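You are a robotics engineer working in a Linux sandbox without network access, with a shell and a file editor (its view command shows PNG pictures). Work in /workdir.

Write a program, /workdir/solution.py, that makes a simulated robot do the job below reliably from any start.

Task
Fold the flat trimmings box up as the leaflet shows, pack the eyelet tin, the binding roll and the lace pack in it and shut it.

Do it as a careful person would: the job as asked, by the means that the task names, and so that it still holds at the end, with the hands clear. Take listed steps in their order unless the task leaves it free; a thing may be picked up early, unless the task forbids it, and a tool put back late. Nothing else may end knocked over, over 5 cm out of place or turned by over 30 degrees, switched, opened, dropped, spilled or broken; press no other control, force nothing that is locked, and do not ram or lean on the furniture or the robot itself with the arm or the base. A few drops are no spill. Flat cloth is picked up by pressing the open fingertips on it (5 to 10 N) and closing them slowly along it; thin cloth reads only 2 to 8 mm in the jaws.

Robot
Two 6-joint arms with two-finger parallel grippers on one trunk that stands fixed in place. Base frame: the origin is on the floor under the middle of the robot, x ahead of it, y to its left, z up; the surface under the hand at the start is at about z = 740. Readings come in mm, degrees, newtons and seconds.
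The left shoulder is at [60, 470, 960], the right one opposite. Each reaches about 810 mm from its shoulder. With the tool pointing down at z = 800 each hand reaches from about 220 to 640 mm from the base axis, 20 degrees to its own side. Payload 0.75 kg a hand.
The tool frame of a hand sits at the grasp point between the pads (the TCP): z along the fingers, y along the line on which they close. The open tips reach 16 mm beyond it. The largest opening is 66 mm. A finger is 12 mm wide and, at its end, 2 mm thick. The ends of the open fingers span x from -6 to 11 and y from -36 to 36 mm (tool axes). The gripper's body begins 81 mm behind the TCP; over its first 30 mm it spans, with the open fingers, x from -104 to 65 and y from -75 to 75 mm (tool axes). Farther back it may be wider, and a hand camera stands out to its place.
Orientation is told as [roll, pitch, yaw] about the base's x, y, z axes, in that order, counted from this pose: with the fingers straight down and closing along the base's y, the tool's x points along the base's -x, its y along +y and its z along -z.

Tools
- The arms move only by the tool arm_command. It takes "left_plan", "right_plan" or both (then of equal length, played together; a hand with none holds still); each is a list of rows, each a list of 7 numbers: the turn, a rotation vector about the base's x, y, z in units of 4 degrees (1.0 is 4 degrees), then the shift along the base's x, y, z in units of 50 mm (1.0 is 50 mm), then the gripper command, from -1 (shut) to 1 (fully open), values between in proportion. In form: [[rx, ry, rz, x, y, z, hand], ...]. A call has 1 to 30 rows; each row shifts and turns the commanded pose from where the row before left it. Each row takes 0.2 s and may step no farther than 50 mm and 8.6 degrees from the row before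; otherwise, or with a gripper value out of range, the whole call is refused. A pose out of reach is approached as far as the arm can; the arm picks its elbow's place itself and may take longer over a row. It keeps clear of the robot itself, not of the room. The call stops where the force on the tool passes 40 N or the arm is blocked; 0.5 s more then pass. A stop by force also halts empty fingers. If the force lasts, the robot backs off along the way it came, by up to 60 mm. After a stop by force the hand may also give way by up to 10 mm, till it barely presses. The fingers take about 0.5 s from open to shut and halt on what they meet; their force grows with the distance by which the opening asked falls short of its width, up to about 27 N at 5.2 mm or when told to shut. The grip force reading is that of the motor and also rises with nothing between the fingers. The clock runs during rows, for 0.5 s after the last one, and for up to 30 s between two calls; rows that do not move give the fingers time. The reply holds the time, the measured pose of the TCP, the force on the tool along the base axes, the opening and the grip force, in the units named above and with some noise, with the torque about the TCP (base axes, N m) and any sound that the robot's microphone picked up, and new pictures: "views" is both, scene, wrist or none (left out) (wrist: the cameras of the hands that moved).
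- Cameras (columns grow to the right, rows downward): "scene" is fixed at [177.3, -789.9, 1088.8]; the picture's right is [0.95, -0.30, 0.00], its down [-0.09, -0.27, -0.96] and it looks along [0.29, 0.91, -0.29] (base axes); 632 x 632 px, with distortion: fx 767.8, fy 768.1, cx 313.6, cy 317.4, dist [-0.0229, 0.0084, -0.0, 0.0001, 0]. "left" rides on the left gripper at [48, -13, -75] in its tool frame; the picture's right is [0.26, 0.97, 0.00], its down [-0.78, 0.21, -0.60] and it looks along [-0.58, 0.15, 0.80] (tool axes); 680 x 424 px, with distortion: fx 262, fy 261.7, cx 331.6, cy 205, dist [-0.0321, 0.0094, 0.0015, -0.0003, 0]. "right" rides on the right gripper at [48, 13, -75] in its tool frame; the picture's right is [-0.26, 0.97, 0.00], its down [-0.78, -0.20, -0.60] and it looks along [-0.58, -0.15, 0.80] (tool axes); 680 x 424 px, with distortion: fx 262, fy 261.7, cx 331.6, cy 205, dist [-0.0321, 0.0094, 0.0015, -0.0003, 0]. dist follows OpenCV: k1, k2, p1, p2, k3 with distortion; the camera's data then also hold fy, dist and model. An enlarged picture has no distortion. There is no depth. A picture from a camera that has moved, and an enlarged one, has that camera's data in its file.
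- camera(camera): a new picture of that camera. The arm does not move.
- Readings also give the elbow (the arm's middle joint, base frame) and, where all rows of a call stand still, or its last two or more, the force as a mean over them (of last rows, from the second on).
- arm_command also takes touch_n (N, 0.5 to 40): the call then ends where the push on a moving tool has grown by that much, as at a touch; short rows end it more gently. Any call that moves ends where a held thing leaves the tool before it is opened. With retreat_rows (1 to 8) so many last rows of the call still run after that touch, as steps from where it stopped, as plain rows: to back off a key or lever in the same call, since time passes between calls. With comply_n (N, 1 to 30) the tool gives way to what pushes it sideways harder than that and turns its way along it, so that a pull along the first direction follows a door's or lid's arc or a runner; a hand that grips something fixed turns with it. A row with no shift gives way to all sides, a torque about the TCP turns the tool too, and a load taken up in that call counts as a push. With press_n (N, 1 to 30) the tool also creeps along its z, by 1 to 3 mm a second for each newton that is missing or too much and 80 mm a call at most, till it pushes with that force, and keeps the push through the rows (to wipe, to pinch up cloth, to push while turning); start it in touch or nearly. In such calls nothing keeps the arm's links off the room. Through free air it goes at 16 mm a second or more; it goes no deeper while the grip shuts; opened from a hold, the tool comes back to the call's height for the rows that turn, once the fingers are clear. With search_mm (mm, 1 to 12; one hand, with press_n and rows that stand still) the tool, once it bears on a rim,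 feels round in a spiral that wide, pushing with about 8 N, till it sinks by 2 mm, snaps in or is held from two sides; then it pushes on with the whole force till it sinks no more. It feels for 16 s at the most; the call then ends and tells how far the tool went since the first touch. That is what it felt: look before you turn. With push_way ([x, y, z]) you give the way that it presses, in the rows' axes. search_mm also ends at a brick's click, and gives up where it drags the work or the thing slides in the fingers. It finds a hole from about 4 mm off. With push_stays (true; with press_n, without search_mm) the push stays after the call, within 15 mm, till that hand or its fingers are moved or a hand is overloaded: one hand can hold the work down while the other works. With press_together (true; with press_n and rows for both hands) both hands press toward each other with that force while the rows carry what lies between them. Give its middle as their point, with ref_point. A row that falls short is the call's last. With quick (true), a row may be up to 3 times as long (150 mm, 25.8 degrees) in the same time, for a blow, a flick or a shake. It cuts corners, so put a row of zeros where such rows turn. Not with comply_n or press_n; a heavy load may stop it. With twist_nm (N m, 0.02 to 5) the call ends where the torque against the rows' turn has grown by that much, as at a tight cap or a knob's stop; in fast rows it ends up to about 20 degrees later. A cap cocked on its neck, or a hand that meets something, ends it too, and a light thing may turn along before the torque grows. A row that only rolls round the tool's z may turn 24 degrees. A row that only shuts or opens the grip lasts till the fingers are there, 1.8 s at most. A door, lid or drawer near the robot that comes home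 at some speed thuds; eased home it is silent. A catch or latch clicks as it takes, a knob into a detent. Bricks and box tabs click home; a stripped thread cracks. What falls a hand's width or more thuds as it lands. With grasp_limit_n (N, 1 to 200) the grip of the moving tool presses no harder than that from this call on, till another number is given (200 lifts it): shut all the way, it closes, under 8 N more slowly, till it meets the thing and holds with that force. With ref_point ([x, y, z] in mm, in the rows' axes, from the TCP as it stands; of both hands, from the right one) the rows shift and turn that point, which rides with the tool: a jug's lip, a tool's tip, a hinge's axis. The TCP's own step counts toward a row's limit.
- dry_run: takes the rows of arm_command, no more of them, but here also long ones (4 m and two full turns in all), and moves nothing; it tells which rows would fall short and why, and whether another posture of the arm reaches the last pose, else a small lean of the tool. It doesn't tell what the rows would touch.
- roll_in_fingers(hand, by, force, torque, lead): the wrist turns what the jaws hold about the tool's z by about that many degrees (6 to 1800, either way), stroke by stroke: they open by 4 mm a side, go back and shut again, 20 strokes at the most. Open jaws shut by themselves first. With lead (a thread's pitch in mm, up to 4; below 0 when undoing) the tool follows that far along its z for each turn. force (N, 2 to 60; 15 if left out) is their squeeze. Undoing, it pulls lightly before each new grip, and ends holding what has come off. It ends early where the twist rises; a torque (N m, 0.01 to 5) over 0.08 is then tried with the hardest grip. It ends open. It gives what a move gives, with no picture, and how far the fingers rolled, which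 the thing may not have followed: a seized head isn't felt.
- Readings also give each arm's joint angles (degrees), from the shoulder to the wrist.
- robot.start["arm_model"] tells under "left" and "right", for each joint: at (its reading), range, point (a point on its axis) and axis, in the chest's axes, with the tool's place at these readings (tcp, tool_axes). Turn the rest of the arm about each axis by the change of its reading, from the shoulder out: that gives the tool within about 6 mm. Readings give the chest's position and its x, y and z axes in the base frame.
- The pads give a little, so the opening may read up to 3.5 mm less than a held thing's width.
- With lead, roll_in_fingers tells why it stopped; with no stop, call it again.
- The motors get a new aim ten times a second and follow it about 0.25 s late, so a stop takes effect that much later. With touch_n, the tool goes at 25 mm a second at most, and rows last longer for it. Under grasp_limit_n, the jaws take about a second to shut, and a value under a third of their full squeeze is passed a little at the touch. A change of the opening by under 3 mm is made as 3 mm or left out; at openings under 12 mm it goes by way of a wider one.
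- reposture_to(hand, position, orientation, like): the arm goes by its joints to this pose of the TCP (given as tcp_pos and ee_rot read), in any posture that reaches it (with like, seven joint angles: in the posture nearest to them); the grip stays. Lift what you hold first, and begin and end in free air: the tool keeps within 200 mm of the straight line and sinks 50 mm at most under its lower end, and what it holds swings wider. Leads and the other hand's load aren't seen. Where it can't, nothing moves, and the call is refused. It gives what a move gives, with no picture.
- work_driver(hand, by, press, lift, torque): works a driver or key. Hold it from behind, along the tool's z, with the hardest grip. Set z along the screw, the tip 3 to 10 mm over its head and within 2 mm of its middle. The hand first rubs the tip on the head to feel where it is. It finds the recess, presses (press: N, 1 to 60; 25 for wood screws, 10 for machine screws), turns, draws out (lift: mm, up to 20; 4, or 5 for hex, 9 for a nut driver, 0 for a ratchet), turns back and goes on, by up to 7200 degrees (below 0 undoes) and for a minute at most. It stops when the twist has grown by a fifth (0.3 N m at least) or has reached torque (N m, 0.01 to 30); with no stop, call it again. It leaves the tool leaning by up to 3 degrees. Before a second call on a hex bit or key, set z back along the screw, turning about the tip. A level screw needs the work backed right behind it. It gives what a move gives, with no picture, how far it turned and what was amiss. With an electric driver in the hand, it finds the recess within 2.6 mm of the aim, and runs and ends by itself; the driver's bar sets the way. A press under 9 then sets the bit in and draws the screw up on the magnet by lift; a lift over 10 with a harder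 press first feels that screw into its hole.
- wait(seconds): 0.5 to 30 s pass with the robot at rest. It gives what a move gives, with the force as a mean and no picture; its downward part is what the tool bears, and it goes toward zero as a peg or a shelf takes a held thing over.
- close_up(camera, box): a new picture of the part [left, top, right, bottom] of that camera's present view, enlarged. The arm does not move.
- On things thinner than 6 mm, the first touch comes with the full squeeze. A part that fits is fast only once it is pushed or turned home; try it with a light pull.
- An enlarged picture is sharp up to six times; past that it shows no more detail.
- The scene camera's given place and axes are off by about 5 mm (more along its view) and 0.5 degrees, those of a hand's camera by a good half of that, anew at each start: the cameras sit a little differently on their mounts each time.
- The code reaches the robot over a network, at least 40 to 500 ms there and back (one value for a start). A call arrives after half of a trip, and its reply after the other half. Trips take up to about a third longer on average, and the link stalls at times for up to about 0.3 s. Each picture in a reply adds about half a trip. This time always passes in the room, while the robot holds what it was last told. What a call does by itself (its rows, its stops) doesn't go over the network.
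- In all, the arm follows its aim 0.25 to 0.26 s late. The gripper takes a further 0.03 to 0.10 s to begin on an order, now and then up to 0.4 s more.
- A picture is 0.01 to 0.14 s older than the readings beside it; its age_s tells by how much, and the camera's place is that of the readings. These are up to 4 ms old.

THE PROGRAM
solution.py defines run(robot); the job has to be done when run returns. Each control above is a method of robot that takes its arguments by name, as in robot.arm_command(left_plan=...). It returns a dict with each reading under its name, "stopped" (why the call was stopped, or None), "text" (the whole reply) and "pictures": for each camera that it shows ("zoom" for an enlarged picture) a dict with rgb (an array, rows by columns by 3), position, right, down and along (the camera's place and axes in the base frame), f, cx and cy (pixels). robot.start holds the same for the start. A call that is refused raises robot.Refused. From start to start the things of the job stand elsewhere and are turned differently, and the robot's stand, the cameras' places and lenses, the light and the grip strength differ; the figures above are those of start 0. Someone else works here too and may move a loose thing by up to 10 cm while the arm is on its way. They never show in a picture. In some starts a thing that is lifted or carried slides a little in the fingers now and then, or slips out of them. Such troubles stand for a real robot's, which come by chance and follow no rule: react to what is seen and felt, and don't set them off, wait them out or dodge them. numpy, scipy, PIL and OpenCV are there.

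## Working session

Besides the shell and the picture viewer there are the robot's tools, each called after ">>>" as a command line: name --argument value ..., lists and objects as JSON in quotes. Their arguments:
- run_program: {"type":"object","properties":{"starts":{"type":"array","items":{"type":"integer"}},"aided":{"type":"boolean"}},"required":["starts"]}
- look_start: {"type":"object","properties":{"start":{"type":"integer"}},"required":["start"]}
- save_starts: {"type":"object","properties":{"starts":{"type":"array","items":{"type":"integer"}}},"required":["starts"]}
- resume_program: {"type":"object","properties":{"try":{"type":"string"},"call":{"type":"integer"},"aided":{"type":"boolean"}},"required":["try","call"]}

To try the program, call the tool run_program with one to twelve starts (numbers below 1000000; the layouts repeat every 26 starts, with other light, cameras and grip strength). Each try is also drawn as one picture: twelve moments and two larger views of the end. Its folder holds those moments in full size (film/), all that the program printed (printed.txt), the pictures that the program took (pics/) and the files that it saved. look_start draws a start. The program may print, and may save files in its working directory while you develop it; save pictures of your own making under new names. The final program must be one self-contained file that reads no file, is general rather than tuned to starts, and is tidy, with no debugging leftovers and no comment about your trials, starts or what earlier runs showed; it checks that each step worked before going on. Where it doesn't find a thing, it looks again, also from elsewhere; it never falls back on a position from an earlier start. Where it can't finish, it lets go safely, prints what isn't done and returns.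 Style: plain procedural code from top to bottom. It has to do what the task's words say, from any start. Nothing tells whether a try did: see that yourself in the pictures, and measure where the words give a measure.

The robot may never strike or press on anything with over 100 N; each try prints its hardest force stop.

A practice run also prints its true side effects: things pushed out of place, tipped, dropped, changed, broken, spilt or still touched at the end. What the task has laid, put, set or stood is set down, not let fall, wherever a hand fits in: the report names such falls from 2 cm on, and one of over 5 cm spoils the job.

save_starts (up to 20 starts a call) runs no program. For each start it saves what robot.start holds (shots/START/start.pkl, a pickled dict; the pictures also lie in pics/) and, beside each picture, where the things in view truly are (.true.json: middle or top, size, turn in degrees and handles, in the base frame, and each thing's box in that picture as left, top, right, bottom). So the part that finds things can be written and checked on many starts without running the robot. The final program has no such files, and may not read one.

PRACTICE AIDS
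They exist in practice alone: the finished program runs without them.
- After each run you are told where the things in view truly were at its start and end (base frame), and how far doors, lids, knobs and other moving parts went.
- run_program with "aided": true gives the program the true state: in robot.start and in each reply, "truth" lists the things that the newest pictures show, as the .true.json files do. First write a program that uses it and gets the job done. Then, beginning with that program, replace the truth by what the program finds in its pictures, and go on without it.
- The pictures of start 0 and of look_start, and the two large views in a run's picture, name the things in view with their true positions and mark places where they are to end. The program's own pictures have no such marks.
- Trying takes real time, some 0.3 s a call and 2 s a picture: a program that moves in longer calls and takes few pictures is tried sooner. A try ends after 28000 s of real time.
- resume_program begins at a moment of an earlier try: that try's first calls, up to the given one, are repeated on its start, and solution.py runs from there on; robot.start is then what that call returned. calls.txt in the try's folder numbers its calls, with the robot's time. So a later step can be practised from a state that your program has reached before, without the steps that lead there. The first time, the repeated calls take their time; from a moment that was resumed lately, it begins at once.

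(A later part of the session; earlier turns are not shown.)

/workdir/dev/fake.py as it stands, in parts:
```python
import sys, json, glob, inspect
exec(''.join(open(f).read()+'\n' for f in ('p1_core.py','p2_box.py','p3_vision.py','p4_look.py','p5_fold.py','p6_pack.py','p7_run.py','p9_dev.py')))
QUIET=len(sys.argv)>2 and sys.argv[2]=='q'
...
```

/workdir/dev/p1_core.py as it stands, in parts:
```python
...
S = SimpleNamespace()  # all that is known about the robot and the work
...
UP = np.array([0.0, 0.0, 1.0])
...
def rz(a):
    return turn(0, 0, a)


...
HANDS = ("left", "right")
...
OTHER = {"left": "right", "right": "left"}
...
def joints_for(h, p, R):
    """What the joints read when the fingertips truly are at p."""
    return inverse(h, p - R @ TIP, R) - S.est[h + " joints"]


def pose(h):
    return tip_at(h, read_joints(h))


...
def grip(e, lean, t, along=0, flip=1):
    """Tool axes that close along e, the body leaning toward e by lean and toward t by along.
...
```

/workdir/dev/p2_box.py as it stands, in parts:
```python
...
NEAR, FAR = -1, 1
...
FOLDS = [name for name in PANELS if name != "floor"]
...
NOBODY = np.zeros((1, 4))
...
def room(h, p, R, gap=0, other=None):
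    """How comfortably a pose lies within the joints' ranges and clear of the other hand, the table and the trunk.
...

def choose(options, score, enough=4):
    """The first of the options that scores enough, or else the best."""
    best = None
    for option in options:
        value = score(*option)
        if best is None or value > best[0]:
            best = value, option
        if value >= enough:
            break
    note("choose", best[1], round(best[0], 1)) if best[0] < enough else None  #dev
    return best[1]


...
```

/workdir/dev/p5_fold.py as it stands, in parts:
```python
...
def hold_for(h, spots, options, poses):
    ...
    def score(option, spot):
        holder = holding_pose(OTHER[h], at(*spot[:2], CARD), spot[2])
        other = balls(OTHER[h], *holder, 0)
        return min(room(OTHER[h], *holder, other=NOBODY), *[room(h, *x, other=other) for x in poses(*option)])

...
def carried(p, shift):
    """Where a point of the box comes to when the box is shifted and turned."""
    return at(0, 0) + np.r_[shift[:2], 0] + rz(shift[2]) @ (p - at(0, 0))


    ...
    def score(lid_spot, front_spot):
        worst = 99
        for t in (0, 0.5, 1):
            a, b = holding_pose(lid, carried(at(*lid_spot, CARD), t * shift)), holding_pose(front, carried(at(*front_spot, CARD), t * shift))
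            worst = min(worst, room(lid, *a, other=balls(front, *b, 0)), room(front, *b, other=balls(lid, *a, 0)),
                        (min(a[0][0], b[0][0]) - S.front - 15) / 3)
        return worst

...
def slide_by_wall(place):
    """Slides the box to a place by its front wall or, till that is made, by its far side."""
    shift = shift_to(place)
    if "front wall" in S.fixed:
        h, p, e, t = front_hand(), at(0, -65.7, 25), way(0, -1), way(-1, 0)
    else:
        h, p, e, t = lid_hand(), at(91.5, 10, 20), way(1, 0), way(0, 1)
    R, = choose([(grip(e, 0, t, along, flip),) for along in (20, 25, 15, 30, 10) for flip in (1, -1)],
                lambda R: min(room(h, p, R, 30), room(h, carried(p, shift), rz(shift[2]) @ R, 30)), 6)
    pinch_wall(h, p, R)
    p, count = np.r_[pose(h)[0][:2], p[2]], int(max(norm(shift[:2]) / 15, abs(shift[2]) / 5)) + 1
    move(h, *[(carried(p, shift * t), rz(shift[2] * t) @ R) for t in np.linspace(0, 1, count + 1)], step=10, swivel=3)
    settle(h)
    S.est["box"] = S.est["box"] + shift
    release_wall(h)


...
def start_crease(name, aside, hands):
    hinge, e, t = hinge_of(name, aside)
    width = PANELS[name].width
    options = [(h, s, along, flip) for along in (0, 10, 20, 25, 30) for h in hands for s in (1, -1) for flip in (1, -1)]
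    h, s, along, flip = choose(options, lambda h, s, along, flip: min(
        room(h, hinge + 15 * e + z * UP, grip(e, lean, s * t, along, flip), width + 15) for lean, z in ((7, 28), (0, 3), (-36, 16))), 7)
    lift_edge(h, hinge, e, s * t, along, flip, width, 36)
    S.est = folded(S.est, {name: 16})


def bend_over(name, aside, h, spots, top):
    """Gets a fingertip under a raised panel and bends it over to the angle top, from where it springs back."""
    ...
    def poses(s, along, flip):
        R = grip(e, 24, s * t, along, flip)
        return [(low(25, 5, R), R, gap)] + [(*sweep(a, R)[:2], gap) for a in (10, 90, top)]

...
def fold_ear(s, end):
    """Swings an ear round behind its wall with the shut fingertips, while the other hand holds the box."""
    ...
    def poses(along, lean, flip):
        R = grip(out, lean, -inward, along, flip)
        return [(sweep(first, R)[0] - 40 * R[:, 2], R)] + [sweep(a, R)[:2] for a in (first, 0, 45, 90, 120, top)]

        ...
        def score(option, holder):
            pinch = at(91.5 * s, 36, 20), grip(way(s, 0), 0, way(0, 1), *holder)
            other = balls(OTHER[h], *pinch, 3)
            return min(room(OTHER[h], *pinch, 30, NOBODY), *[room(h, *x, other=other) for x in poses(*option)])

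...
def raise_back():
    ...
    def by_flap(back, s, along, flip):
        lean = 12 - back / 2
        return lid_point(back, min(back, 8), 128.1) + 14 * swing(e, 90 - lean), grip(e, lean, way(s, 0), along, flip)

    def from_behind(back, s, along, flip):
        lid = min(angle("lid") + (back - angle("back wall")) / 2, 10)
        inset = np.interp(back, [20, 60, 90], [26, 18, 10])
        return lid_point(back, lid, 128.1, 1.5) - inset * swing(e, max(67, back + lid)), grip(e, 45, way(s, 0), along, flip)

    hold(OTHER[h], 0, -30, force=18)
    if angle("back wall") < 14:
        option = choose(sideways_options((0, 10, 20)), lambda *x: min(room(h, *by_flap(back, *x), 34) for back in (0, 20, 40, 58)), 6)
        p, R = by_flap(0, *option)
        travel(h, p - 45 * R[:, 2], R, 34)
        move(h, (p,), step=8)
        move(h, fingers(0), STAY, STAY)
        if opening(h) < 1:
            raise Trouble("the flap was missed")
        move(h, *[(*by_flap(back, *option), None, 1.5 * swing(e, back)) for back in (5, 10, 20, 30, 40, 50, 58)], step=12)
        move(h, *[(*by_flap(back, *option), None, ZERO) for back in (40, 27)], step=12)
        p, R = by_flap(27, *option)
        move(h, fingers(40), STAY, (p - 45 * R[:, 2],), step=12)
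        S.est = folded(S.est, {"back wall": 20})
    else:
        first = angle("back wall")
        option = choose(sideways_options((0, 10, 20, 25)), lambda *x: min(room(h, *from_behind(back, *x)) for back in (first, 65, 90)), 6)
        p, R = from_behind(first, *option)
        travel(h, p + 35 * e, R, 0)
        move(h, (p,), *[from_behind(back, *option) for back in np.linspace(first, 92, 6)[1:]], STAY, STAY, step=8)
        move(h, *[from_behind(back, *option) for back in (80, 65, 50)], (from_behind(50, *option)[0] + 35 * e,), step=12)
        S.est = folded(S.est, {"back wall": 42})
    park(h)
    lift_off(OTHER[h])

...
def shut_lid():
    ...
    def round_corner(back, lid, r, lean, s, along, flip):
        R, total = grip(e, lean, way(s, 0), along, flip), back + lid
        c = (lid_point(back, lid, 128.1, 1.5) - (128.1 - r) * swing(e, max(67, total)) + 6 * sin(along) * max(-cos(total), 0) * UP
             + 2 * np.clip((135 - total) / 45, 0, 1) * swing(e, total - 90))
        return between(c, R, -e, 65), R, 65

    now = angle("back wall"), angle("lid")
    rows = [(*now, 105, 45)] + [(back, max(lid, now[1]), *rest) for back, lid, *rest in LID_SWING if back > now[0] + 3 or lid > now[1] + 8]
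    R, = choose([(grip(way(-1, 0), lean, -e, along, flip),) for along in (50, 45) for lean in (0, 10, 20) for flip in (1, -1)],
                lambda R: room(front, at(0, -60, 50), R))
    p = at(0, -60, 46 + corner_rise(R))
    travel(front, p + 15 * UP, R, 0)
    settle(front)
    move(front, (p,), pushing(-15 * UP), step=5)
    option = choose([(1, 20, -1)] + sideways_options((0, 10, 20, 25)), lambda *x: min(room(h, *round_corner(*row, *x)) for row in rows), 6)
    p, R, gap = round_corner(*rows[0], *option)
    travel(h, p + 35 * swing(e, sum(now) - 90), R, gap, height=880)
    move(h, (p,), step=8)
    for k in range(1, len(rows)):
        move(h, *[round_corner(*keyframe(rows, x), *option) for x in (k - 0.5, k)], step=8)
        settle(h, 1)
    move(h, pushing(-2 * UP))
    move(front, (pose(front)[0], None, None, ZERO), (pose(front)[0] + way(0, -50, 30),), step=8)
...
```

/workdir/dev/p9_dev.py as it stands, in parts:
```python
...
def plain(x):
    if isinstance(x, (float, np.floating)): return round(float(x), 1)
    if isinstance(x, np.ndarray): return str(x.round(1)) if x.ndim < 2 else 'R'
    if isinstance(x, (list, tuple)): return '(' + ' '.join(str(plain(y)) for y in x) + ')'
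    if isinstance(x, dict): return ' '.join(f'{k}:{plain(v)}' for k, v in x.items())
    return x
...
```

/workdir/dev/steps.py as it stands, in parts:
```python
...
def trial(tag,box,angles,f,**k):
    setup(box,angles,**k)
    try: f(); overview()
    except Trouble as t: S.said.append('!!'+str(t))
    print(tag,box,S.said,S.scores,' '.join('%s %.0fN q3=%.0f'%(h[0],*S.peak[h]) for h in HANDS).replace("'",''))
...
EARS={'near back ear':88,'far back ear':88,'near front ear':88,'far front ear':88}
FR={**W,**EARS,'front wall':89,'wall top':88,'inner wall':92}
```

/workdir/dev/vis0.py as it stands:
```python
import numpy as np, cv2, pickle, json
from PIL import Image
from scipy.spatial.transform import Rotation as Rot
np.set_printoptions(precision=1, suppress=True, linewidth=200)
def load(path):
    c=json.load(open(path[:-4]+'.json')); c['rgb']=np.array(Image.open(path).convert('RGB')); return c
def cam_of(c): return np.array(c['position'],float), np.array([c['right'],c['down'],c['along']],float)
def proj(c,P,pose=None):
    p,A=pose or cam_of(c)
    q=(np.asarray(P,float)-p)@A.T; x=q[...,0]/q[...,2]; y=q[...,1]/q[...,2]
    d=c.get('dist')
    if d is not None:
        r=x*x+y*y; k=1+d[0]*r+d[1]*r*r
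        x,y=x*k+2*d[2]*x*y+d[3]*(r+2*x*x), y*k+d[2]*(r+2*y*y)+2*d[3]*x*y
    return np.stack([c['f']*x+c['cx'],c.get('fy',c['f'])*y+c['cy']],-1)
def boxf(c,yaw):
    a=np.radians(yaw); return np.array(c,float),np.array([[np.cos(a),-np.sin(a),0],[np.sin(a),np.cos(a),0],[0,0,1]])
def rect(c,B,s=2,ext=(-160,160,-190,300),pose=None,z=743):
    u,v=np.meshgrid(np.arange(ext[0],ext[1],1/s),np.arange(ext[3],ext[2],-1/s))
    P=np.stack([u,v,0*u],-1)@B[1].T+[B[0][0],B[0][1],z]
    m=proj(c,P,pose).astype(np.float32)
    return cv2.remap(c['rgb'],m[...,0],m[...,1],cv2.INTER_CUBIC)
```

```bash
cd /workdir/dev; time python3 allsteps.py; cat x1.py x2.py lg.sh
```

```text
ns lift [426, -30, 30] ['right 30 -1'] [3.9] l 0N q3=0 r 44N q3=63
ns bend [426, -30, 30] ['(1 10 -1) (10 25 90)'] [4.8] l 24N q3=72 r 23N q3=96
fs lift [426, -30, 30] ['left 30 -1', "!!the left hand can't reach that"] [6.3] l 38N q3=74 r 0N q3=0
fs bend [426, -30, 30] ['(1 35 -1) (-10 -45 90)'] [2.8] l 33N q3=61 r 21N q3=80
ear -1 1 [426, -30, 30] ['(14 23 1) (-10 -45 90)'] [0.9] l 24N q3=81 r 21N q3=80
ear 1 1 [426, -30, 30] ['(20 20 1) (-10 -45 90)'] [4.2] l 31N q3=65 r 21N q3=80
ear 1 -1 [426, -30, 30] ['-30 8 -1 (15 -1)'] [0.1] l 30N q3=60 r 44N q3=48
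ear -1 -1 [426, -30, 30] ['-10 8 1 (20 1)'] [1.2] l 25N q3=70 r 30N q3=65
wt [426, -30, 30] ['right 20 1'] [] l 0N q3=0 r 40N q3=72
roll [426, -30, 30] [] [] l 23N q3=74 r 30N q3=90
nw lift [489, -82, 30] ['left 10 1'] [8.6] l 37N q3=82 r 0N q3=0
nw bend [489, -82, 30] ['(-1 35 1) (30 200 0)'] [4.4] l 21N q3=81 r 26N q3=88
fw lift [489, -82, 30] ['left 10 -1', "!!the left hand can't reach that"] [7.2] l 36N q3=79 r 0N q3=0
fw bend [489, -82, 30] ['(1 20 1) (-15 150 0)'] [5.4] l 27N q3=72 r 26N q3=69
fl lift [489, -82, 30] ['left 30 -1'] [3.3] l 46N q3=59 r 0N q3=0
fl bend [489, -82, 30] ['(1 10 -1) (0 155 90)'] [6.2] l 21N q3=104 r 27N q3=66
slide [489, -82, 30] [] [8.2] l 17N q3=95 r 24N q3=81
nw lift [526, -82, 30] ['left 20 1'] [9.3] l 37N q3=85 r 0N q3=0
nw bend [526, -82, 30] ['(1 0 1) (50 210 90)'] [4.5] l 22N q3=79 r 32N q3=67
fw lift [526, -82, 30] ['left 20 -1', "!!the left hand can't reach that"] [7.3] l 37N q3=79 r 0N q3=0
fw bend [526, -82, 30] ['(1 30 1) (-15 150 0)'] [5.1] l 28N q3=71 r 28N q3=65
fl lift [526, -82, 30] ['left 30 -1'] [0.8] l 54N q3=49 r 0N q3=0
fl bend [526, -82, 30] ['(1 10 1) (0 155 90)'] [5.1] l 23N q3=96 r 29N q3=62
slide [526, -82, 30] [] [7.1] l 20N q3=86 r 25N q3=78
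raise [420, -25, 30] [] [3.5] l 30N q3=62 r 22N q3=78
raise2 [420, -25, 30] [] [12.0] l 20N q3=95 r 22N q3=78
shut [420, -25, 30] [] [4.8, 9.3] l 23N q3=85 r 29N q3=66
def lift_edge(h, hinge, e, t, along, flip, width, tilt):
    inset = INSET
    gap = min(width + inset + 7, 65)
    def about(c, lean, span, asked=None):
        R = grip(e, lean, t, along, flip)
        return between(c, R, -e, span), R, asked
    def log(tag):
        r = S.reply; R = pose(h)[1]; call("camera", camera="scene")
        f = lambda p: np.array([(p - hinge) @ e, (p - hinge) @ t, p[2] - TABLE - 6 * abs(R[2, 0])])
        note(tag, 'in', f(finger(h, -e)), 'out', f(finger(h, e)), 'gap', r[h + '_finger_gap'], 'gf', r[h + '_gripper_force'],
             'F', np.round(np.array(r[h + '_wrist_force']) @ np.array([e, t, UP]).T), 'ang', true_est()[NAME][0], true_est()['box'])
    c = hinge - inset * e + (CARD + 6 * sin(along)) * UP
    high = c + (gap * sin(7) - CARD) * UP
    travel(h, *about(high + 22 * UP, 7, gap, gap))
    move(h, about(high + 5 * UP, 7, gap), step=5)
    settle(h)
    move(h, about(high, 7, gap), pushing(-10 * UP), STAY, STAY, step=3)
    table = finger(h, e)[2]
    move(h, about(c, 2.6, gap), about(c, -2, gap), pushing(-P * UP), STAY, swivel=2.5)
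    c = finger(h, -e)
    level = -2 + np.degrees((finger(h, e)[2] - table) / gap)
    move(h, about(c, level, gap), STAY, swivel=2.5); log('level')
    move(h, *[about(c + 0.6 * max(0, d - 7) * e, level + 0.04 * d, gap - min(d, 7 + 0.6 * (d - 7)), gap - d) for d in (3.5, 7, 10.5)],
         STAY, STAY); log('closed')
    move(h, pushing(-P * UP - A * e), fingers(width - 2), STAY, STAY, grasp_limit_n=G); log('shut')
    c, behind = finger(h, -e), np.clip(opening(h) - width, 0, 15)
    for lean in np.linspace(0, -tilt, 10)[1:]:
        move(h, about(c, lean, behind * cos(lean) + np.sqrt(width**2 - (behind * sin(lean)) ** 2)), swivel=3); log('t%d' % -lean)
        if opening(h) < width - 10:
            break
    c, gap = finger(h, -e), opening(h) + 8
    move(h, about(c, lean, gap, gap), pushing(ZERO), about(c + 15 * swing(-e, 50), lean, gap), grasp_limit_n=200); log('up')
NAME = 'far side'
def fold_sides():
    start_crease('far side', 25, [lid_hand()])
    h = lid_hand(); move(h, (pose(h)[0] + 40 * UP,)); call('camera', camera='scene'); note(true_est()[NAME][0], true_est()['box'])
def trace(h, *a):
    r = call("close_up", camera="scene", box=ZOOM); cv2.imwrite(f"z{S.calls}_{a[0]:.0f}.png", r["pictures"]["zoom"]["rgb"][..., ::-1])
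    e = true_est(); o = OTHER[h]
    note(h[0], *a, 'tip', in_box(pose(h)[0]), 'err', in_box(pose(h)[0]) - in_box(S.goal[h][0]), 'holder', in_box(pose(o)[0]), np.round(np.array(S.reply[o + '_wrist_force']) @ box_axes(S.est['box'])),
         ' '.join('%s=%.0f' % (short(n), e[n][0]) for n in NAMES), e['box'])
def fold_ears():
    global NAMES
    NAMES = ['near side', 'near back ear']
    fold_ear(NEAR, 1); see('near back ear')
cd /workdir; date; cat $(ls -d runs/* | tail -1)/log.txt | sed 's/array//g;s/np.float64//g;s/[lr]fe=[-0-9]* //g;s/[lr]be=[-0-9]* //g;s/[lr]s=[-0-9]* //g;s/fw=[-0-9]* //;s/wt=[-0-9]* //;s/iw=[-0-9]* //' | cut -c1-220
real	0m7.922s
user	0m7.837s
sys	0m0.044s
```

```bash
cd /workdir/dev; cat > /tmp/d1.py <<'E'
exec(open('steps.py').read())
_n=note
def note(*a):
    if a[0]=='unreachable': print(*[plain(x) for x in a])
    _n(*a)
b=[426,-30,30]
trial('fs lift',b,{'near side':84},lambda:start_crease('far side',25,['left']))
trial('fw lift',[489,-82,30],FR,lambda:start_crease('far wing',15,['left','right']))
E
python3 /tmp/d1.py; grep -h "lift left\|lift right" ../runs/089*/log.txt | awk '{print $3,$4,$5}' | sort | uniq -c
```

```text
unreachable [ -47.5   48.9   82.5   18.3   20.3 -177.4] [ -46.8   49.    82.    11.9   20.8 -171.5] (<lambda> start_crease lift_edge move)
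fs lift [426, -30, 30] ['left 30 -1', "!!the left hand can't reach that"] [6.3] l 38N q3=74 r 0N q3=0
unreachable [ -45.    42.9   88.6   18.7   38.3 -176.5] [ -44.1   43.1   88.    15.2   38.8 -173.1] (<lambda> start_crease lift_edge move)
fw lift [489, -82, 30] ['left 10 -1', "!!the left hand can't reach that"] [7.2] l 36N q3=79 r 0N q3=0
     11 left 0 1
      1 left 10 -1
      3 left 10 1
      1 left 20 -1
      6 left 20 1
      1 left 25 1
      4 right 0 1
      7 right 20 1
      1 right 25 1
      1 right 30 -1
```

```bash
cd /workdir/dev; python3 - <<'E'
s=open('p2_box.py').read()
s=s.replace('''def choose(options, score, enough=4):''','''def room_along(h, poses, other=None):
    """The least room at a row of poses, between which the wrist must not have to unwind."""
    rolls = [joints_for(h, *pose[:2])[5] for pose in poses]
    return min(150 - abs(np.diff(rolls)).max(), *[room(h, *pose, other=other) for pose in poses])


def choose(options, score, enough=4):''')
open('p2_box.py','w').write(s)
s=open('p5_fold.py').read()
s=s.replace('''        return min(room(OTHER[h], *holder, other=NOBODY), *[room(h, *x, other=other) for x in poses(*option)])''','''        return min(room(OTHER[h], *holder, other=NOBODY), room_along(h, poses(*option), other))''')
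s=s.replace('''    h, s, along, flip = choose(options, lambda h, s, along, flip: min(
        room(h, hinge + 15 * e + z * UP, grip(e, lean, s * t, along, flip), width + 15) for lean, z in ((7, 28), (0, 3), (-36, 16))), 7)''','''    h, s, along, flip = choose(options, lambda h, s, along, flip: room_along(h, [
        (hinge + 15 * e + z * UP, grip(e, lean, s * t, along, flip), width + 15) for lean, z in ((7, 28), (0, 3), (-18, 9), (-36, 16))]), 7)''')
s=s.replace('''            return min(room(OTHER[h], *pinch, 30, NOBODY), *[room(h, *x, other=other) for x in poses(*option)])''','''            return min(room(OTHER[h], *pinch, 30, NOBODY), room_along(h, poses(*option), other))''')
s=s.replace('''lambda *x: min(room(h, *by_flap(back, *x), 34) for back in (0, 20, 40, 58)), 6)''','''lambda *x: room_along(h, [(*by_flap(back, *x), 34) for back in (0, 20, 40, 58)]), 6)''')
s=s.replace('''lambda *x: min(room(h, *from_behind(back, *x)) for back in (first, 65, 90)), 6)''','''lambda *x: room_along(h, [from_behind(back, *x) for back in (first, 65, 90)]), 6)''')
s=s.replace('''lambda *x: min(room(h, *round_corner(*row, *x)) for row in rows), 6)''','''lambda *x: room_along(h, [round_corner(*row, *x) for row in rows]), 6)''')
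s=s.replace('''                lambda R: min(room(h, p, R, 30), room(h, carried(p, shift), rz(shift[2]) @ R, 30)), 6)''','''                lambda R: room_along(h, [(p, R, 30), (carried(p, shift), rz(shift[2]) @ R, 30)]), 6)''')
open('p5_fold.py','w').write(s)
E
cat > scan.py <<'E'
exec(open('steps.py').read())
import itertools, os
class Done(Exception): pass
def choose(options,score,enough=4):
    best=None
    for o in options:
        v=score(*o)
        if best is None or v>best[0]: best=v,o
        if v>=8: break
    S.res=best; raise Done
def quick(box,angles,f):
    vars(S).update(clicks=0, mirror=1, held=None, things={}, fixed=set(), hidden=set(), lost=set(), idle=set(HANDS), command={}, goal={}, bias={}, gap=dict.fromkeys(HANDS, 66), calls=0, rows=0, pics=0, front=260)
    S.est = {"box": np.array(box,float), **{name: np.array([angles.get(name,0.0)]) for name in FOLDS}, **{h + " joints": np.zeros(6) for h in HANDS}}
    try: f()
    except Done: return S.res
EA={**W,**{n:-20 for n in EARS}}
STEPS={'nsl':({},lambda:start_crease('near side',-48,['right'])),
'nsb':({'near side':14},lambda:bend_over('near side',-34,'right',[(10, 25, 90), (10, 25, 0), (30, 45, 90)],141)),
'fsl':({},lambda:start_crease('far side',25,['left'])),
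'fsb':({'far side':14},lambda:bend_over('far side',17,'left',[(-10, -45, 90), (-30, -45, 90)],141)),
'nbe':(EA,lambda:fold_ear(NEAR,1)),'fbe':(EA,lambda:fold_ear(FAR,1)),'ffe':(EA,lambda:fold_ear(FAR,-1)),'nfe':(EA,lambda:fold_ear(NEAR,-1))}
if __name__=='__main__' or 1:
  for yaw in eval(os.environ['YAWS']):
    for x in (385,405,425,445):
        for y in (-60,-30,0,30):
            print(yaw,x,y,' '.join('%s %5.1f'%(k,quick([x,y,yaw],*v)[0]) for k,v in STEPS.items()),flush=True)
E
(YAWS='[0,10]' python3 scan.py > /tmp/s1.txt & YAWS='[20,30]' python3 scan.py > /tmp/s2.txt; wait); cat /tmp/s1.txt /tmp/s2.txt
```

```text
0 385 -60 nsl  10.0 nsb -29.3 fsl  -9.5 fsb -580.8 nbe -14.2 fbe -130.5 ffe  -0.5 nfe   9.3
0 385 -30 nsl   8.3 nsb -29.3 fsl  -5.4 fsb -428.5 nbe -14.2 fbe  -7.8 ffe   2.3 nfe   7.6
0 385 0 nsl   6.7 nsb -29.3 fsl  -2.6 fsb -284.9 nbe -14.2 fbe  -1.9 ffe   4.5 nfe   5.9
0 385 30 nsl   6.6 nsb -29.3 fsl  -3.8 fsb -150.7 nbe -15.6 fbe  -0.3 ffe   6.0 nfe   4.7
0 405 -60 nsl   8.8 nsb -29.3 fsl -120.7 fsb -727.8 nbe   1.6 fbe -277.5 ffe  -3.2 nfe   8.1
0 405 -30 nsl   7.4 nsb -29.3 fsl -11.8 fsb -579.2 nbe   1.6 fbe -131.0 ffe   0.3 nfe   6.3
0 405 0 nsl   6.3 nsb -29.3 fsl  -6.9 fsb -439.3 nbe  -1.5 fbe  -8.8 ffe   2.8 nfe   5.6
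0 405 30 nsl   6.2 nsb -29.3 fsl  -5.2 fsb -308.7 nbe  -3.0 fbe  -2.7 ffe   4.7 nfe   3.7
0 425 -60 nsl   7.9 nsb -14.6 fsl -260.2 fsb -876.5 nbe   5.7 fbe -426.4 ffe -32.5 nfe   6.8
0 425 -30 nsl   6.1 nsb -14.6 fsl -95.6 fsb -731.5 nbe   2.0 fbe -286.4 ffe  -2.2 nfe   5.9
0 425 0 nsl   6.8 nsb -14.6 fsl -13.5 fsb -595.1 nbe  -0.3 fbe -157.1 ffe   0.8 nfe   4.2
0 425 30 nsl   5.0 nsb -14.6 fsl  -5.7 fsb -467.9 nbe  -3.3 fbe -38.1 ffe   3.0 nfe   2.1
0 445 -60 nsl   6.5 nsb  -0.2 fsl -401.8 fsb -1026.7 nbe   6.1 fbe -578.4 ffe -169.0 nfe   5.9
0 445 -30 nsl   6.9 nsb  -0.2 fsl -241.4 fsb -885.2 nbe   2.4 fbe -443.2 ffe  -9.5 nfe   4.9
0 445 0 nsl   5.5 nsb  -1.2 fsl -89.5 fsb -752.2 nbe  -0.8 fbe -317.4 ffe  -1.8 nfe   3.1
0 445 30 nsl   4.9 nsb  -0.9 fsl -12.2 fsb -628.3 nbe  -3.7 fbe -201.8 ffe   0.9 nfe   0.4
10 385 -60 nsl   8.9 nsb -29.3 fsl  -2.0 fsb -191.5 nbe -16.0 fbe  -0.1 ffe   3.1 nfe   8.0
10 385 -30 nsl   7.5 nsb -29.3 fsl   1.1 fsb -44.1 nbe -16.0 fbe   2.1 ffe   5.3 nfe   6.2
10 385 0 nsl   6.7 nsb -29.3 fsl   1.8 fsb  -6.4 nbe -16.0 fbe   3.9 ffe   4.8 nfe   5.7
10 385 30 nsl   5.9 nsb -29.3 fsl   1.8 fsb  -1.3 nbe -16.0 fbe   5.0 ffe   4.1 nfe   3.4
10 405 -60 nsl   7.9 nsb -13.7 fsl  -2.5 fsb -340.5 nbe  -9.8 fbe  -3.1 ffe   1.3 nfe   6.6
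10 405 -30 nsl   6.6 nsb -13.7 fsl  -1.2 fsb -197.0 nbe  -9.8 fbe  -0.1 ffe   3.7 nfe   5.9
10 405 0 nsl   6.5 nsb -13.7 fsl  -0.4 fsb -63.1 nbe  -9.8 fbe   1.9 ffe   4.2 nfe   4.3
10 405 30 nsl   5.8 nsb -13.7 fsl   1.4 fsb  -8.2 nbe -10.5 fbe   3.1 ffe   3.0 nfe   2.3
10 425 -60 nsl   7.6 nsb   2.7 fsl  -9.3 fsb -491.2 nbe   7.2 fbe -46.6 ffe  -0.8 nfe   5.9
10 425 -30 nsl   7.1 nsb  -0.1 fsl  -4.6 fsb -351.5 nbe   7.9 fbe  -3.3 ffe   1.9 nfe   4.9
10 425 0 nsl   7.0 nsb  -2.8 fsl  -2.4 fsb -221.2 nbe   6.1 fbe  -0.5 ffe   2.7 nfe   2.7
10 425 30 nsl   5.6 nsb  -5.2 fsl  -0.2 fsb -101.0 nbe   2.6 fbe   1.4 ffe   1.3 nfe   0.6
10 445 -60 nsl   8.6 nsb   5.8 fsl -108.9 fsb -643.5 nbe   6.4 fbe -198.1 ffe  -3.8 nfe   5.2
10 445 -30 nsl   7.5 nsb   5.8 fsl  -7.3 fsb -507.3 nbe   8.6 fbe -59.2 ffe  -0.2 nfe   3.2
10 445 0 nsl   5.9 nsb   5.8 fsl  -4.2 fsb -380.5 nbe   5.9 fbe  -4.6 ffe   2.0 nfe   0.9
10 445 30 nsl   4.1 nsb   7.4 fsl  -3.3 fsb -263.8 nbe   4.6 fbe  -1.3 ffe  -0.9 nfe  -0.2
20 385 -60 nsl   8.5 nsb  -6.4 fsl   2.6 fsb  -1.6 nbe -23.1 fbe   4.3 ffe   5.2 nfe   4.3
20 385 -30 nsl   8.4 nsb  -6.4 fsl   4.6 fsb   1.6 nbe -23.1 fbe   6.3 ffe   4.5 nfe   4.3
20 385 0 nsl   7.8 nsb  -6.4 fsl   5.0 fsb   3.3 nbe -23.1 fbe   7.9 ffe   2.7 nfe   4.0
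20 385 30 nsl   6.1 nsb  -6.4 fsl   6.7 fsb   4.8 nbe -23.1 fbe   8.0 ffe   1.3 nfe   1.5
20 405 -60 nsl   8.1 nsb   7.7 fsl   2.4 fsb  -8.2 nbe -16.0 fbe   2.7 ffe   3.8 nfe   4.3
20 405 -30 nsl   8.0 nsb   6.9 fsl   2.9 fsb  -1.9 nbe -16.0 fbe   4.9 ffe   3.0 nfe   4.3
20 405 0 nsl   6.5 nsb   4.7 fsl   4.5 fsb   1.2 nbe -16.0 fbe   6.4 ffe   2.2 nfe   2.4
20 405 30 nsl   4.6 nsb   2.8 fsl   5.2 fsb   2.8 nbe -16.0 fbe   7.3 ffe   0.8 nfe  -0.2
20 425 -60 nsl   8.1 nsb   7.2 fsl   0.4 fsb -90.4 nbe   1.1 fbe   0.8 ffe   2.7 nfe   4.3
20 425 -30 nsl   6.6 nsb   7.8 fsl   1.9 fsb  -9.1 nbe   1.1 fbe   3.2 ffe   1.9 nfe   3.0
20 425 0 nsl   5.0 nsb   5.9 fsl   3.2 fsb  -3.0 nbe   0.7 fbe   4.7 ffe   0.2 nfe   0.5
20 425 30 nsl   3.0 nsb   3.5 fsl   3.4 fsb   0.5 nbe   0.7 fbe   6.0 ffe  -1.5 nfe  -0.2
20 445 -60 nsl   6.6 nsb   6.6 fsl  -2.1 fsb -243.8 nbe   6.9 fbe  -1.5 ffe   0.8 nfe   3.3
20 445 -30 nsl   5.1 nsb   7.6 fsl   0.8 fsb -111.0 nbe   8.2 fbe   1.0 ffe   0.7 nfe   1.1
20 445 0 nsl   3.3 nsb   8.5 fsl   1.2 fsb -11.8 nbe   7.4 fbe   2.8 ffe  -0.5 nfe  -0.2
20 445 30 nsl   1.1 nsb   8.2 fsl   1.8 fsb  -5.1 nbe   6.4 fbe   4.2 ffe  -6.1 nfe  -0.2
30 385 -60 nsl   8.1 nsb   8.4 fsl   5.4 fsb   4.8 nbe -23.1 fbe   6.7 ffe   3.8 nfe   4.3
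30 385 -30 nsl   7.1 nsb   8.7 fsl   7.3 fsb   6.4 nbe -23.1 fbe   8.5 ffe   2.0 nfe   4.3
30 385 0 nsl   5.4 nsb   9.6 fsl   7.5 fsb   7.7 nbe -23.1 fbe   8.8 ffe   0.9 nfe   1.9
30 385 30 nsl   3.4 nsb   9.7 fsl   8.4 fsb   8.5 nbe -23.1 fbe   8.8 ffe  -1.4 nfe  -0.2
30 405 -60 nsl   7.2 nsb   8.0 fsl   5.5 fsb   3.1 nbe -19.8 fbe   5.4 ffe   2.2 nfe   4.3
30 405 -30 nsl   5.6 nsb   8.1 fsl   5.9 fsb   4.7 nbe -19.8 fbe   7.3 ffe   0.7 nfe   2.6
30 405 0 nsl   3.8 nsb   9.1 fsl   6.1 fsb   6.1 nbe -19.8 fbe   8.9 ffe  -1.1 nfe  -0.0
30 405 30 nsl   1.6 nsb  10.0 fsl   7.7 fsb   7.3 nbe -19.8 fbe   8.3 ffe  -3.1 nfe  -0.2
30 425 -60 nsl   5.6 nsb   7.5 fsl   4.1 fsb   1.0 nbe  -2.5 fbe   3.9 ffe   0.6 nfe   3.0
30 425 -30 nsl   4.0 nsb   8.4 fsl   4.4 fsb   2.9 nbe  -2.5 fbe   5.9 ffe  -0.6 nfe   0.7
30 425 0 nsl   2.0 nsb   9.3 fsl   6.2 fsb   4.4 nbe  -2.5 fbe   7.6 ffe  -1.9 nfe  -0.2
30 425 30 nsl  -2.1 nsb   8.2 fsl   6.3 fsb   5.6 nbe  -2.5 fbe   7.8 ffe -10.7 nfe  -0.2
30 445 -60 nsl   3.9 nsb   6.9 fsl   2.4 fsb  -3.4 nbe   5.2 fbe   2.2 ffe  -0.2 nfe   0.9
30 445 -30 nsl   2.1 nsb   7.9 fsl   4.4 fsb   0.6 nbe   7.7 fbe   4.4 ffe  -2.9 nfe  -0.2
30 445 0 nsl  -1.3 nsb   8.8 fsl   4.6 fsb   2.4 nbe   7.2 fbe   6.2 ffe  -7.2 nfe  -0.2
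30 445 30 nsl  -7.8 nsb   9.0 fsl   4.8 fsb   3.8 nbe   6.4 fbe   7.3 ffe -121.4 nfe  -2.4
```

View /workdir/runs/088_start15/film.png

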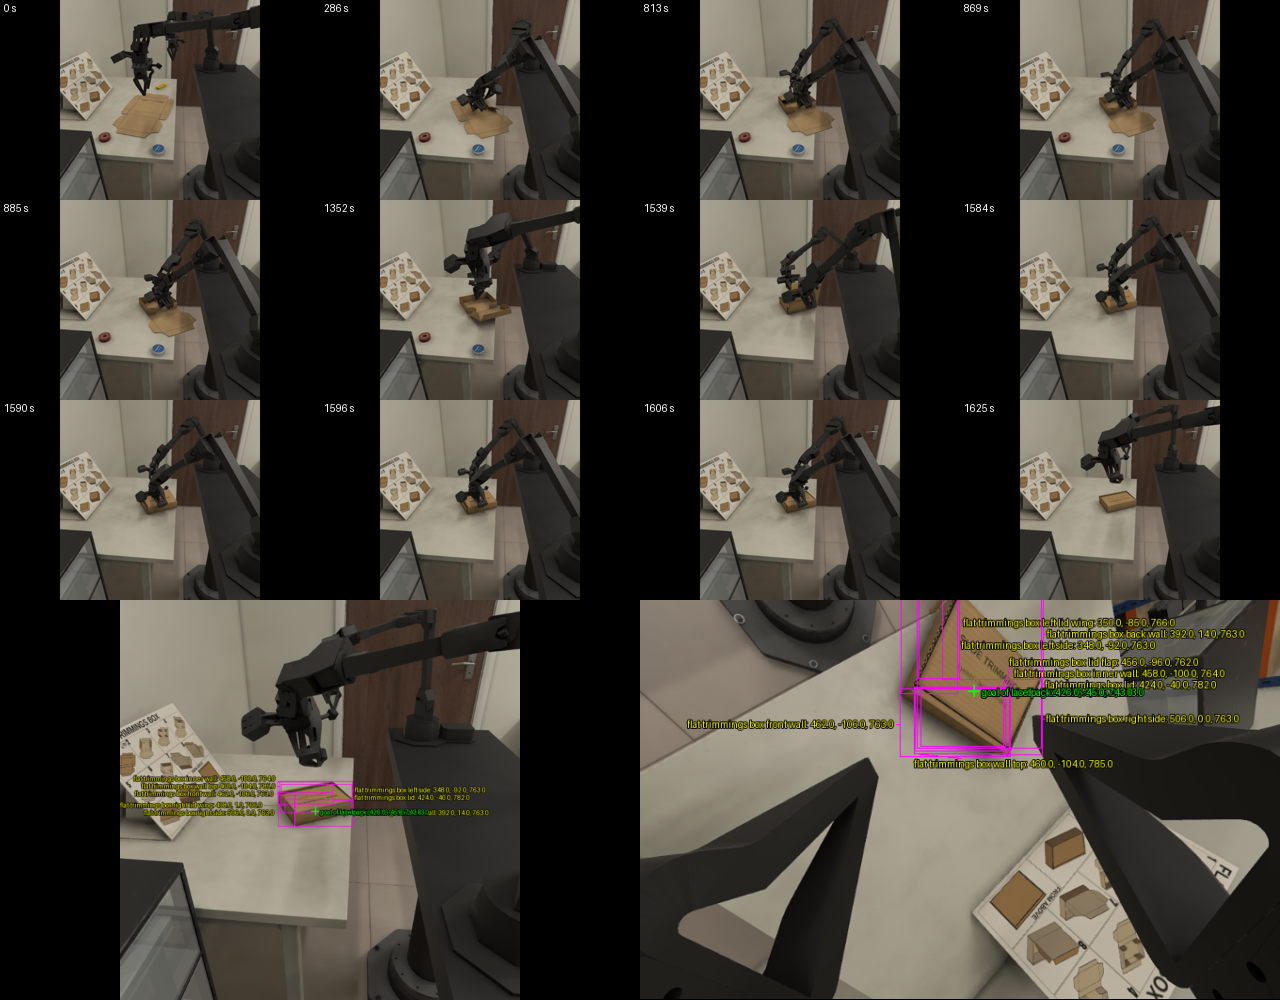

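```bash
cd /workdir/dev; cat ped.py; cat ../runs/088_start15/log.txt | cut -c1-200 | head -120
```

```text
from vis0 import *
ims=[]
for n in (0,3,6,13,15,11):
    c=load(f'../shots/{n}/pics/000_scene.png'); im=np.clip(255*(c['rgb']/255.)**0.6,0,255).astype(np.uint8).copy()
    print(n,c['position'])
    def line(a,b,col):
        P=np.linspace(a,b,60); ok=((P-c['position'])@c['along'])>100; q=proj(c,P)
        for x in q[ok]:
            if abs(x).max()<2000: cv2.circle(im,(int(x[0]),int(x[1])),1,col,-1)
    line([200,-600,833],[200,600,833],(255,0,0)); line([200,-600,740],[200,600,740],(0,255,0)); line([150,-600,833],[150,600,833],(255,255,0))
    ims.append(cv2.resize(im,(500,500),interpolation=cv2.INTER_AREA))
Image.fromarray(np.vstack([np.hstack(ims[i:i+3]) for i in (0,3)])).save('../tmp/a.png')
376 == lock the front wall
379 == move the box
391 see agree 0.85 [428.8 -30.8 30.2] [-0.2 3.2 0.2] wt=11/7 iw=-2/3 ns=86 nbe=84 nfe=86 fs=87 fbe=84 ffe=82
397 r [-1 1 0] [ 2 -170 4] err [ 2 -11 1] g 0.0 fw=0 wt=7 iw=3 [429 -35 30]
399 r [-1 2 1] [ 0 -159 11] err [0 -7 -3] g 0.0 fw=2 wt=10 iw=6 [429 -35 30]
401 r [-2 4 2] [ 1 -157 19] err [ 1 -15 -3] g 0.0 fw=3 wt=14 iw=10 [429 -34 30]
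403 r [-3 5 0] [ 3 -139 41] err [3 -8 4] g 0.0 fw=6 wt=41 iw=19 [429 -34 30]
405 r [-3 4 1] [ 0 -117 46] err [0 2 -1] g 0.0 fw=18 wt=55 iw=17 [429 -34 30]
407 r [-2 3 1] [ 0 -95 60] [ 0 -99 56] err [0 10 1] g 5.6 fw=42 wt=59 iw=15 [429 -34 30]
409 r [-1 2 1] [ 0 -81 66] [ 0 -88 61] err [0 8 0] g 8.8 fw=59 wt=51 iw=13 [429 -34 30]
411 r [-1 2 0] [-1 -69 68] [ 0 -84 56] err [0 6 1] g 19.8 fw=69 wt=52 iw=12 [429 -34 30]
413 r [-1 1 -1] [ 0 -57 69] [ 0 -81 51] err [0 5 3] g 29.7 fw=79 wt=49 iw=11 [429 -34 30]
415 r [0 1 -1] [ 0 -48 58] [ 0 -80 35] err [0 5 0] g 39.5 fw=78 wt=72 iw=15 [429 -34 30]
417 r [0 0 0] [-1 -43 48] [-1 -84 19] err [-1 3 -1] g 49.1 fw=82 wt=87 iw=16 [429 -34 30]
419 r [0 0 0] [-1 -42 46] [-1 -80 19] err [-1 0 -2] g 46.3 fw=84 wt=88 iw=15 [429 -34 30]
421 r [0 1 0] [ 0 -37 46] [ 0 -75 20] err [0 -2 0] g 46.2 fw=86 wt=87 iw=14 [429 -34 30]
423 r [0 0 0] [ 3 -34 40] [ 3 -72 18] err [3 2 2] g 44.4 fw=90 wt=92 iw=14 [429 -34 30]
425 r [0 0 -2] [ 2 -36 34] [ 3 -75 15] err [3 2 4] g 44.0 fw=90 wt=98 iw=19 [429 -34 30]
427 r [0 0 -4] [ 3 -35 30] [ 4 -77 17] err [4 4 5] g 43.9 fw=90 wt=98 iw=24 [429 -34 30]
429 r [0 0 -4] [ 2 -39 21] [ 1 -80 13] err [1 3 0] g 41.6 fw=90 wt=98 iw=42 [429 -34 30]
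431 r [0 -1 -2] [-1 -41 13] [-1 -82 9] err [-1 2 -4] g 41.5 fw=90 wt=98 iw=51 [429 -34 30]
433 r [1 -1 -1] [-3 -40 9] [-2 -82 9] err [-2 4 -3] g 41.6 fw=90 wt=98 iw=51 [429 -34 30]
435 r [1 -2 0] [-2 -40 10] [-2 -82 10] err [-2 4 -3] g 41.9 fw=89 wt=97 iw=51 [429 -34 30]
437 STOP stopped in row 2 (left hand): the force on the tool passed its limit at 40 N (the readings are from after the stop); the commanded pose is now the measured one ()
437 TROUBLE stopped in row 2 (left hand): the force on the tool passed its limit at 40 N (the readings are from after the stop); the commanded pose is now the measured one
448 doubts (near front ear)
448 see agree 0.85 [421.9 -21.1 31.3] [-0.1 3.9 0.3] fw=88 wt=66/76 iw=92/103 nfe=79/90
448 == lock the front wall
454 r [0 0 1] [ 0 -47 46] [ 0 -86 18] err [0 0 -2] g 47.7 fw=90 wt=77 iw=102 [422 -25 31]
456 r [0 0 1] [ 1 -40 48] [ 1 -79 21] err [1 1 0] g 47.7 fw=90 wt=77 iw=102 [422 -25 31]
458 r [0 0 0] [ 1 -34 48] [ 1 -73 20] err [1 0 1] g 47.9 fw=90 wt=78 iw=101 [422 -25 31]
460 r [0 0 1] [-1 -34 36] [-1 -73 14] err [-1 1 -2] g 44.8 fw=90 wt=78 iw=101 [422 -25 31]
462 r [0 0 1] [ 1 -37 30] [ 1 -78 11] err [1 0 -1] g 44.8 fw=90 wt=78 iw=101 [422 -25 31]
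464 r [0 0 2] [ 1 -39 25] [ 0 -81 12] err [0 0 0] g 44.8 fw=90 wt=78 iw=101 [422 -25 31]
466 r [0 0 1] [ 1 -42 21] [ 1 -83 14] err [1 0 1] g 41.8 fw=90 wt=78 iw=101 [422 -25 31]
468 r [0 0 1] [ 1 -42 17] [ 1 -84 13] err [1 1 0] g 41.8 fw=90 wt=78 iw=101 [422 -25 31]
470 r [0 0 1] [ 0 -45 12] [ 0 -87 12] err [0 -1 0] g 41.8 fw=90 wt=78 iw=101 [422 -25 31]
472 r [0 0 2] [ 0 -44 12] [ 0 -86 12] err [0 0 -1] g 41.8 fw=90 wt=78 iw=101 [422 -25 31]
475 r pinch 0 [ 1 -62 9] [ 1 -71 9] err [1 -1 0] g 8.4 fw=90 wt=79 iw=101 [422 -25 31]
478 r regrip 0 [-2 -62 20] [-2 -71 20] err [-3 0 -2] g 8.9 fw=90 wt=80 iw=101 [422 -25 31]
480 r dragged 2 [-2 -62 6] [-2 -71 6] err [-3 0 -3] g 8.9 fw=90 wt=85 iw=95 [422 -24 31]
484 r regrip 2 [-3 -62 19] [-3 -71 19] err [-1 0 -3] g 9.0 fw=90 wt=85 iw=96 [422 -24 31]
486 r dragged 2 [-4 -62 6] [-4 -71 6] err [-2 0 -3] g 9.1 fw=89 wt=88 iw=93 [422 -24 31]
494 l top 2 [62 -68 49] err [1 1 0] g 0.0 fw=91 wt=88 iw=93 [421 -23 31]
502 see agree 0.90 [421.2 -20. 31.7] [0.2 4. 0.7] wt=76/87 nfe=79/90 ffe=77/90
505 == move the box
519 see agree 0.79 [525.6 -82. 29.8] [-0.4 4. -0.2]
519 == fold the near wing up
526 lift left 0 1 table 0.5 level 2.3 edge -0.2 behind 8.0
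532 gaps (42.8 42.4 41.9 41.2 38.6 32.5)
537 see agree 0.79 [524.8 -81.6 29.7] [-0.2 4.4 0.7] nwg=17
537 == fold the near wing up
537 hold_for (1 0 1) (50 210 90)
560 bent near wing 2.7 2.7 161.5
568 see agree 0.79 [526.1 -82.6 29.6] [0.1 4.4 0.6] nwg=94
568 == fold the far wing up
577 lift left 0 1 table -0.0 level 2.4 edge -1.8 behind 6.9
581 gaps (41.7 41.2 40.8 18.8)
586 see agree 0.78 [525.7 -80. 30.4] [-0.3 4. 0.4] fwg=7
586 == fold the far wing up
594 lift left 0 1 table 0.1 level 2.5 edge -2.3 behind 6.3
600 gaps (41.0 40.5 40.0 32.0 31.9 31.9)
605 see agree 0.78 [525.5 -79.2 31.2] [0.5 3.8 0.2] fwg=17
605 == fold the far wing up
605 hold_for (1 20 1) (-15 150 0)
629 bent far wing 3.7 3.7 167.5
637 see agree 0.78 [525.5 -79.2 31.3] [0.5 3.8 0.3] fwg=97
637 == fold the flap up
637 choose (left -1 30 -1) 1.3
646 lift left 30 -1 table -0.1 level 1.1 edge 0.4 behind 6.2
652 gaps (40.4 40.1 39.7 39.2 38.5 34.8)
658 see agree 0.76 [525.7 -80.4 31.1] [0.7 3.6 0.1] fl=15
658 == fold the flap up
658 hold_for (1 10 1) (0 155 90)
678 bent flap 0.7 0.7 118.8
687 see agree 0.71 [524.9 -81.2 31.2] [-0.1 3.8 0.2] fl=68
690 == move the box
703 see agree 0.73 [422.8 -25. 29.9] [-0.2 3. -0.1]
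703 == raise the back wall
719 see agree 0.66 [422.7 -26.8 30.1] [-0.3 3.2 0.1] bw=20 fl=65/58
719 == raise the back wall
731 doubts (lid)
731 see agree 0.67 [423.5 -29.1 30.3] [0.5 3.9 0.3] bw=38 fl=57
734 == pack the lace pack
734 grasp lace pack (0 0 1 144.2 120.3) 6.6
734 grasp lace pack (0 0 1 144.2 120.3) 6.6
736 hover lace pack [428.4 -297.3 54.2] [427.6 -297.1 54.4] (426.0 -299.0 748.0)
743 took lace pack 26.9 [-0.1 -1.4 -0.3]
754 set lace pack 26.9 [0.3 0.4 0.7]
759 doubts (lid)
759 see agree 0.67 [423.4 -29.1 30.3] [0.4 3.9 0.3]
759 == pack the eyelet tin
759 grasp eyelet tin (20 0 1 30.3 30.3) 4.1
759 grasp eyelet tin (20 0 1 30.3 30.3) 4.1
761 hover eyelet tin [377.7 345. -161.6] [457.2 313.3 145.6] (459.0 310.0 748.0)
761 grasp eyelet tin (20 0 1 30.3 30.3) 7.7
763 hover eyelet tin [457.2 313.3 145.6] [456.6 313.5 98.8] (459.0 310.0 748.0)
770 took eyelet tin 50.0 [2.9 -1. 0.8]
781 set eyelet tin 50.0 [0.9 0.2 -0.4]
786 doubts (lid)
786 see agree 0.66 [423.2 -29. 30.3] [0.2 4. 0.3]
786 == pack the binding roll
786 grasp binding roll (20 0 1 30.3 30.3) 8.7
786 grasp binding roll (20 0 1 30.3 30.3) 8.7
788 hover binding roll [628.6 291.7 -156.9] [627.6 290.2 49.4] (629.0 287.0 748.0)
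794 took binding roll 49.8 [-1.1 -0.4 0.1]
805 set binding roll 49.7 [0.9 -0.1 0.5]
810 doubts (lid)
810 see agree 0.67 [423.3 -28.9 30.3] [0.3 4.1 0.3]
810 == shut the lid
819 l (70 6 100 45) [ 0 157 91] [ 0 110 138] err [0 -1 -1] g 65.6 bw=72 l=4 fl=58 nwg=95 fwg=98 [423 -32 30]
822 l (85 10 70 45) [ 2 115 68] [ 2 69 114] err [2 -1 -1] g 65.6 bw=89 l=6 fl=58 nwg=95 fwg=98 [423 -32 30]
825 l (90 18 50 45) [ 0 104 45] [0 57 91] err [0 1 -2] g 65.6 bw=91 l=18 fl=58 nwg=95 fwg=98 [423 -32 30]
828 l (90 35 50 42) [1 91 44] [0 43 88] err [1 1 0] g 65.3 bw=91 l=34 fl=58 nwg=95 fwg=98 [423 -33 30]
831 l (90 52 56 34) [0 80 44] [0 25 80] err [0 0 -2] g 65.5 bw=91 l=54 fl=58 nwg=95 fwg=98 [423 -33 30]
834 l (90 66 58 30) [0 73 40] [0 17 72] err [0 0 1] g 64.3 bw=91 l=64 fl=58 nwg=95 fwg=98 [423 -33 30]
840 doubts (near back ear)
840 see agree 0.82 [423.5 -31.1 30.1] [-0.5 2.9 0.1] bw=91 l=68 ns=93/89 nbe=112/90 fs=93/89 fbe=80/90
847 r 62.7 0.4 [-1 -48 99] [-1 -75 71] err [-1 0 -1] g 38.5 bw=90 l=70 fl=62 nwg=95 fwg=98 [424 -34 30]
849 r 74.7 0.8 [-1 -46 96] [-1 -73 68] err [-1 -1 -1] g 38.6 bw=90 l=70 fl=69 nwg=95 fwg=98 [424 -34 30]
```

```bash
cd /workdir; ls tmp | head -40; ls runs | head -20; ls runs/001*/pics runs/002*/pics | head -40
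```

```text
a.png
b.png
sc.png
002_start0
004_start2
005_start15
006_start15
007_start15
008_start15
009_start1
009_start15
010_start15
011_start15
012_start15
013_start15
014_start15
015_start15
016_start15
017_start15
018_start15
019_start15
020_start15
021_start15
runs/002_start0/pics:
000_left.json
000_left.png
000_right.json
000_right.png
000_scene.json
000_scene.png
001_zoom.json
001_zoom.png
002_zoom.json
002_zoom.png
003_zoom.json
003_zoom.png
004_zoom.json
004_zoom.png
005_zoom.json
005_zoom.png
006_zoom.json
006_zoom.png
007_zoom.json
007_zoom.png
008_zoom.json
008_zoom.png
010_zoom.json
010_zoom.png
011_zoom.json
011_zoom.png
012_zoom.json
012_zoom.png
013_zoom.json
013_zoom.pngls: cannot access 'runs/001*/pics': No such file or directory
```

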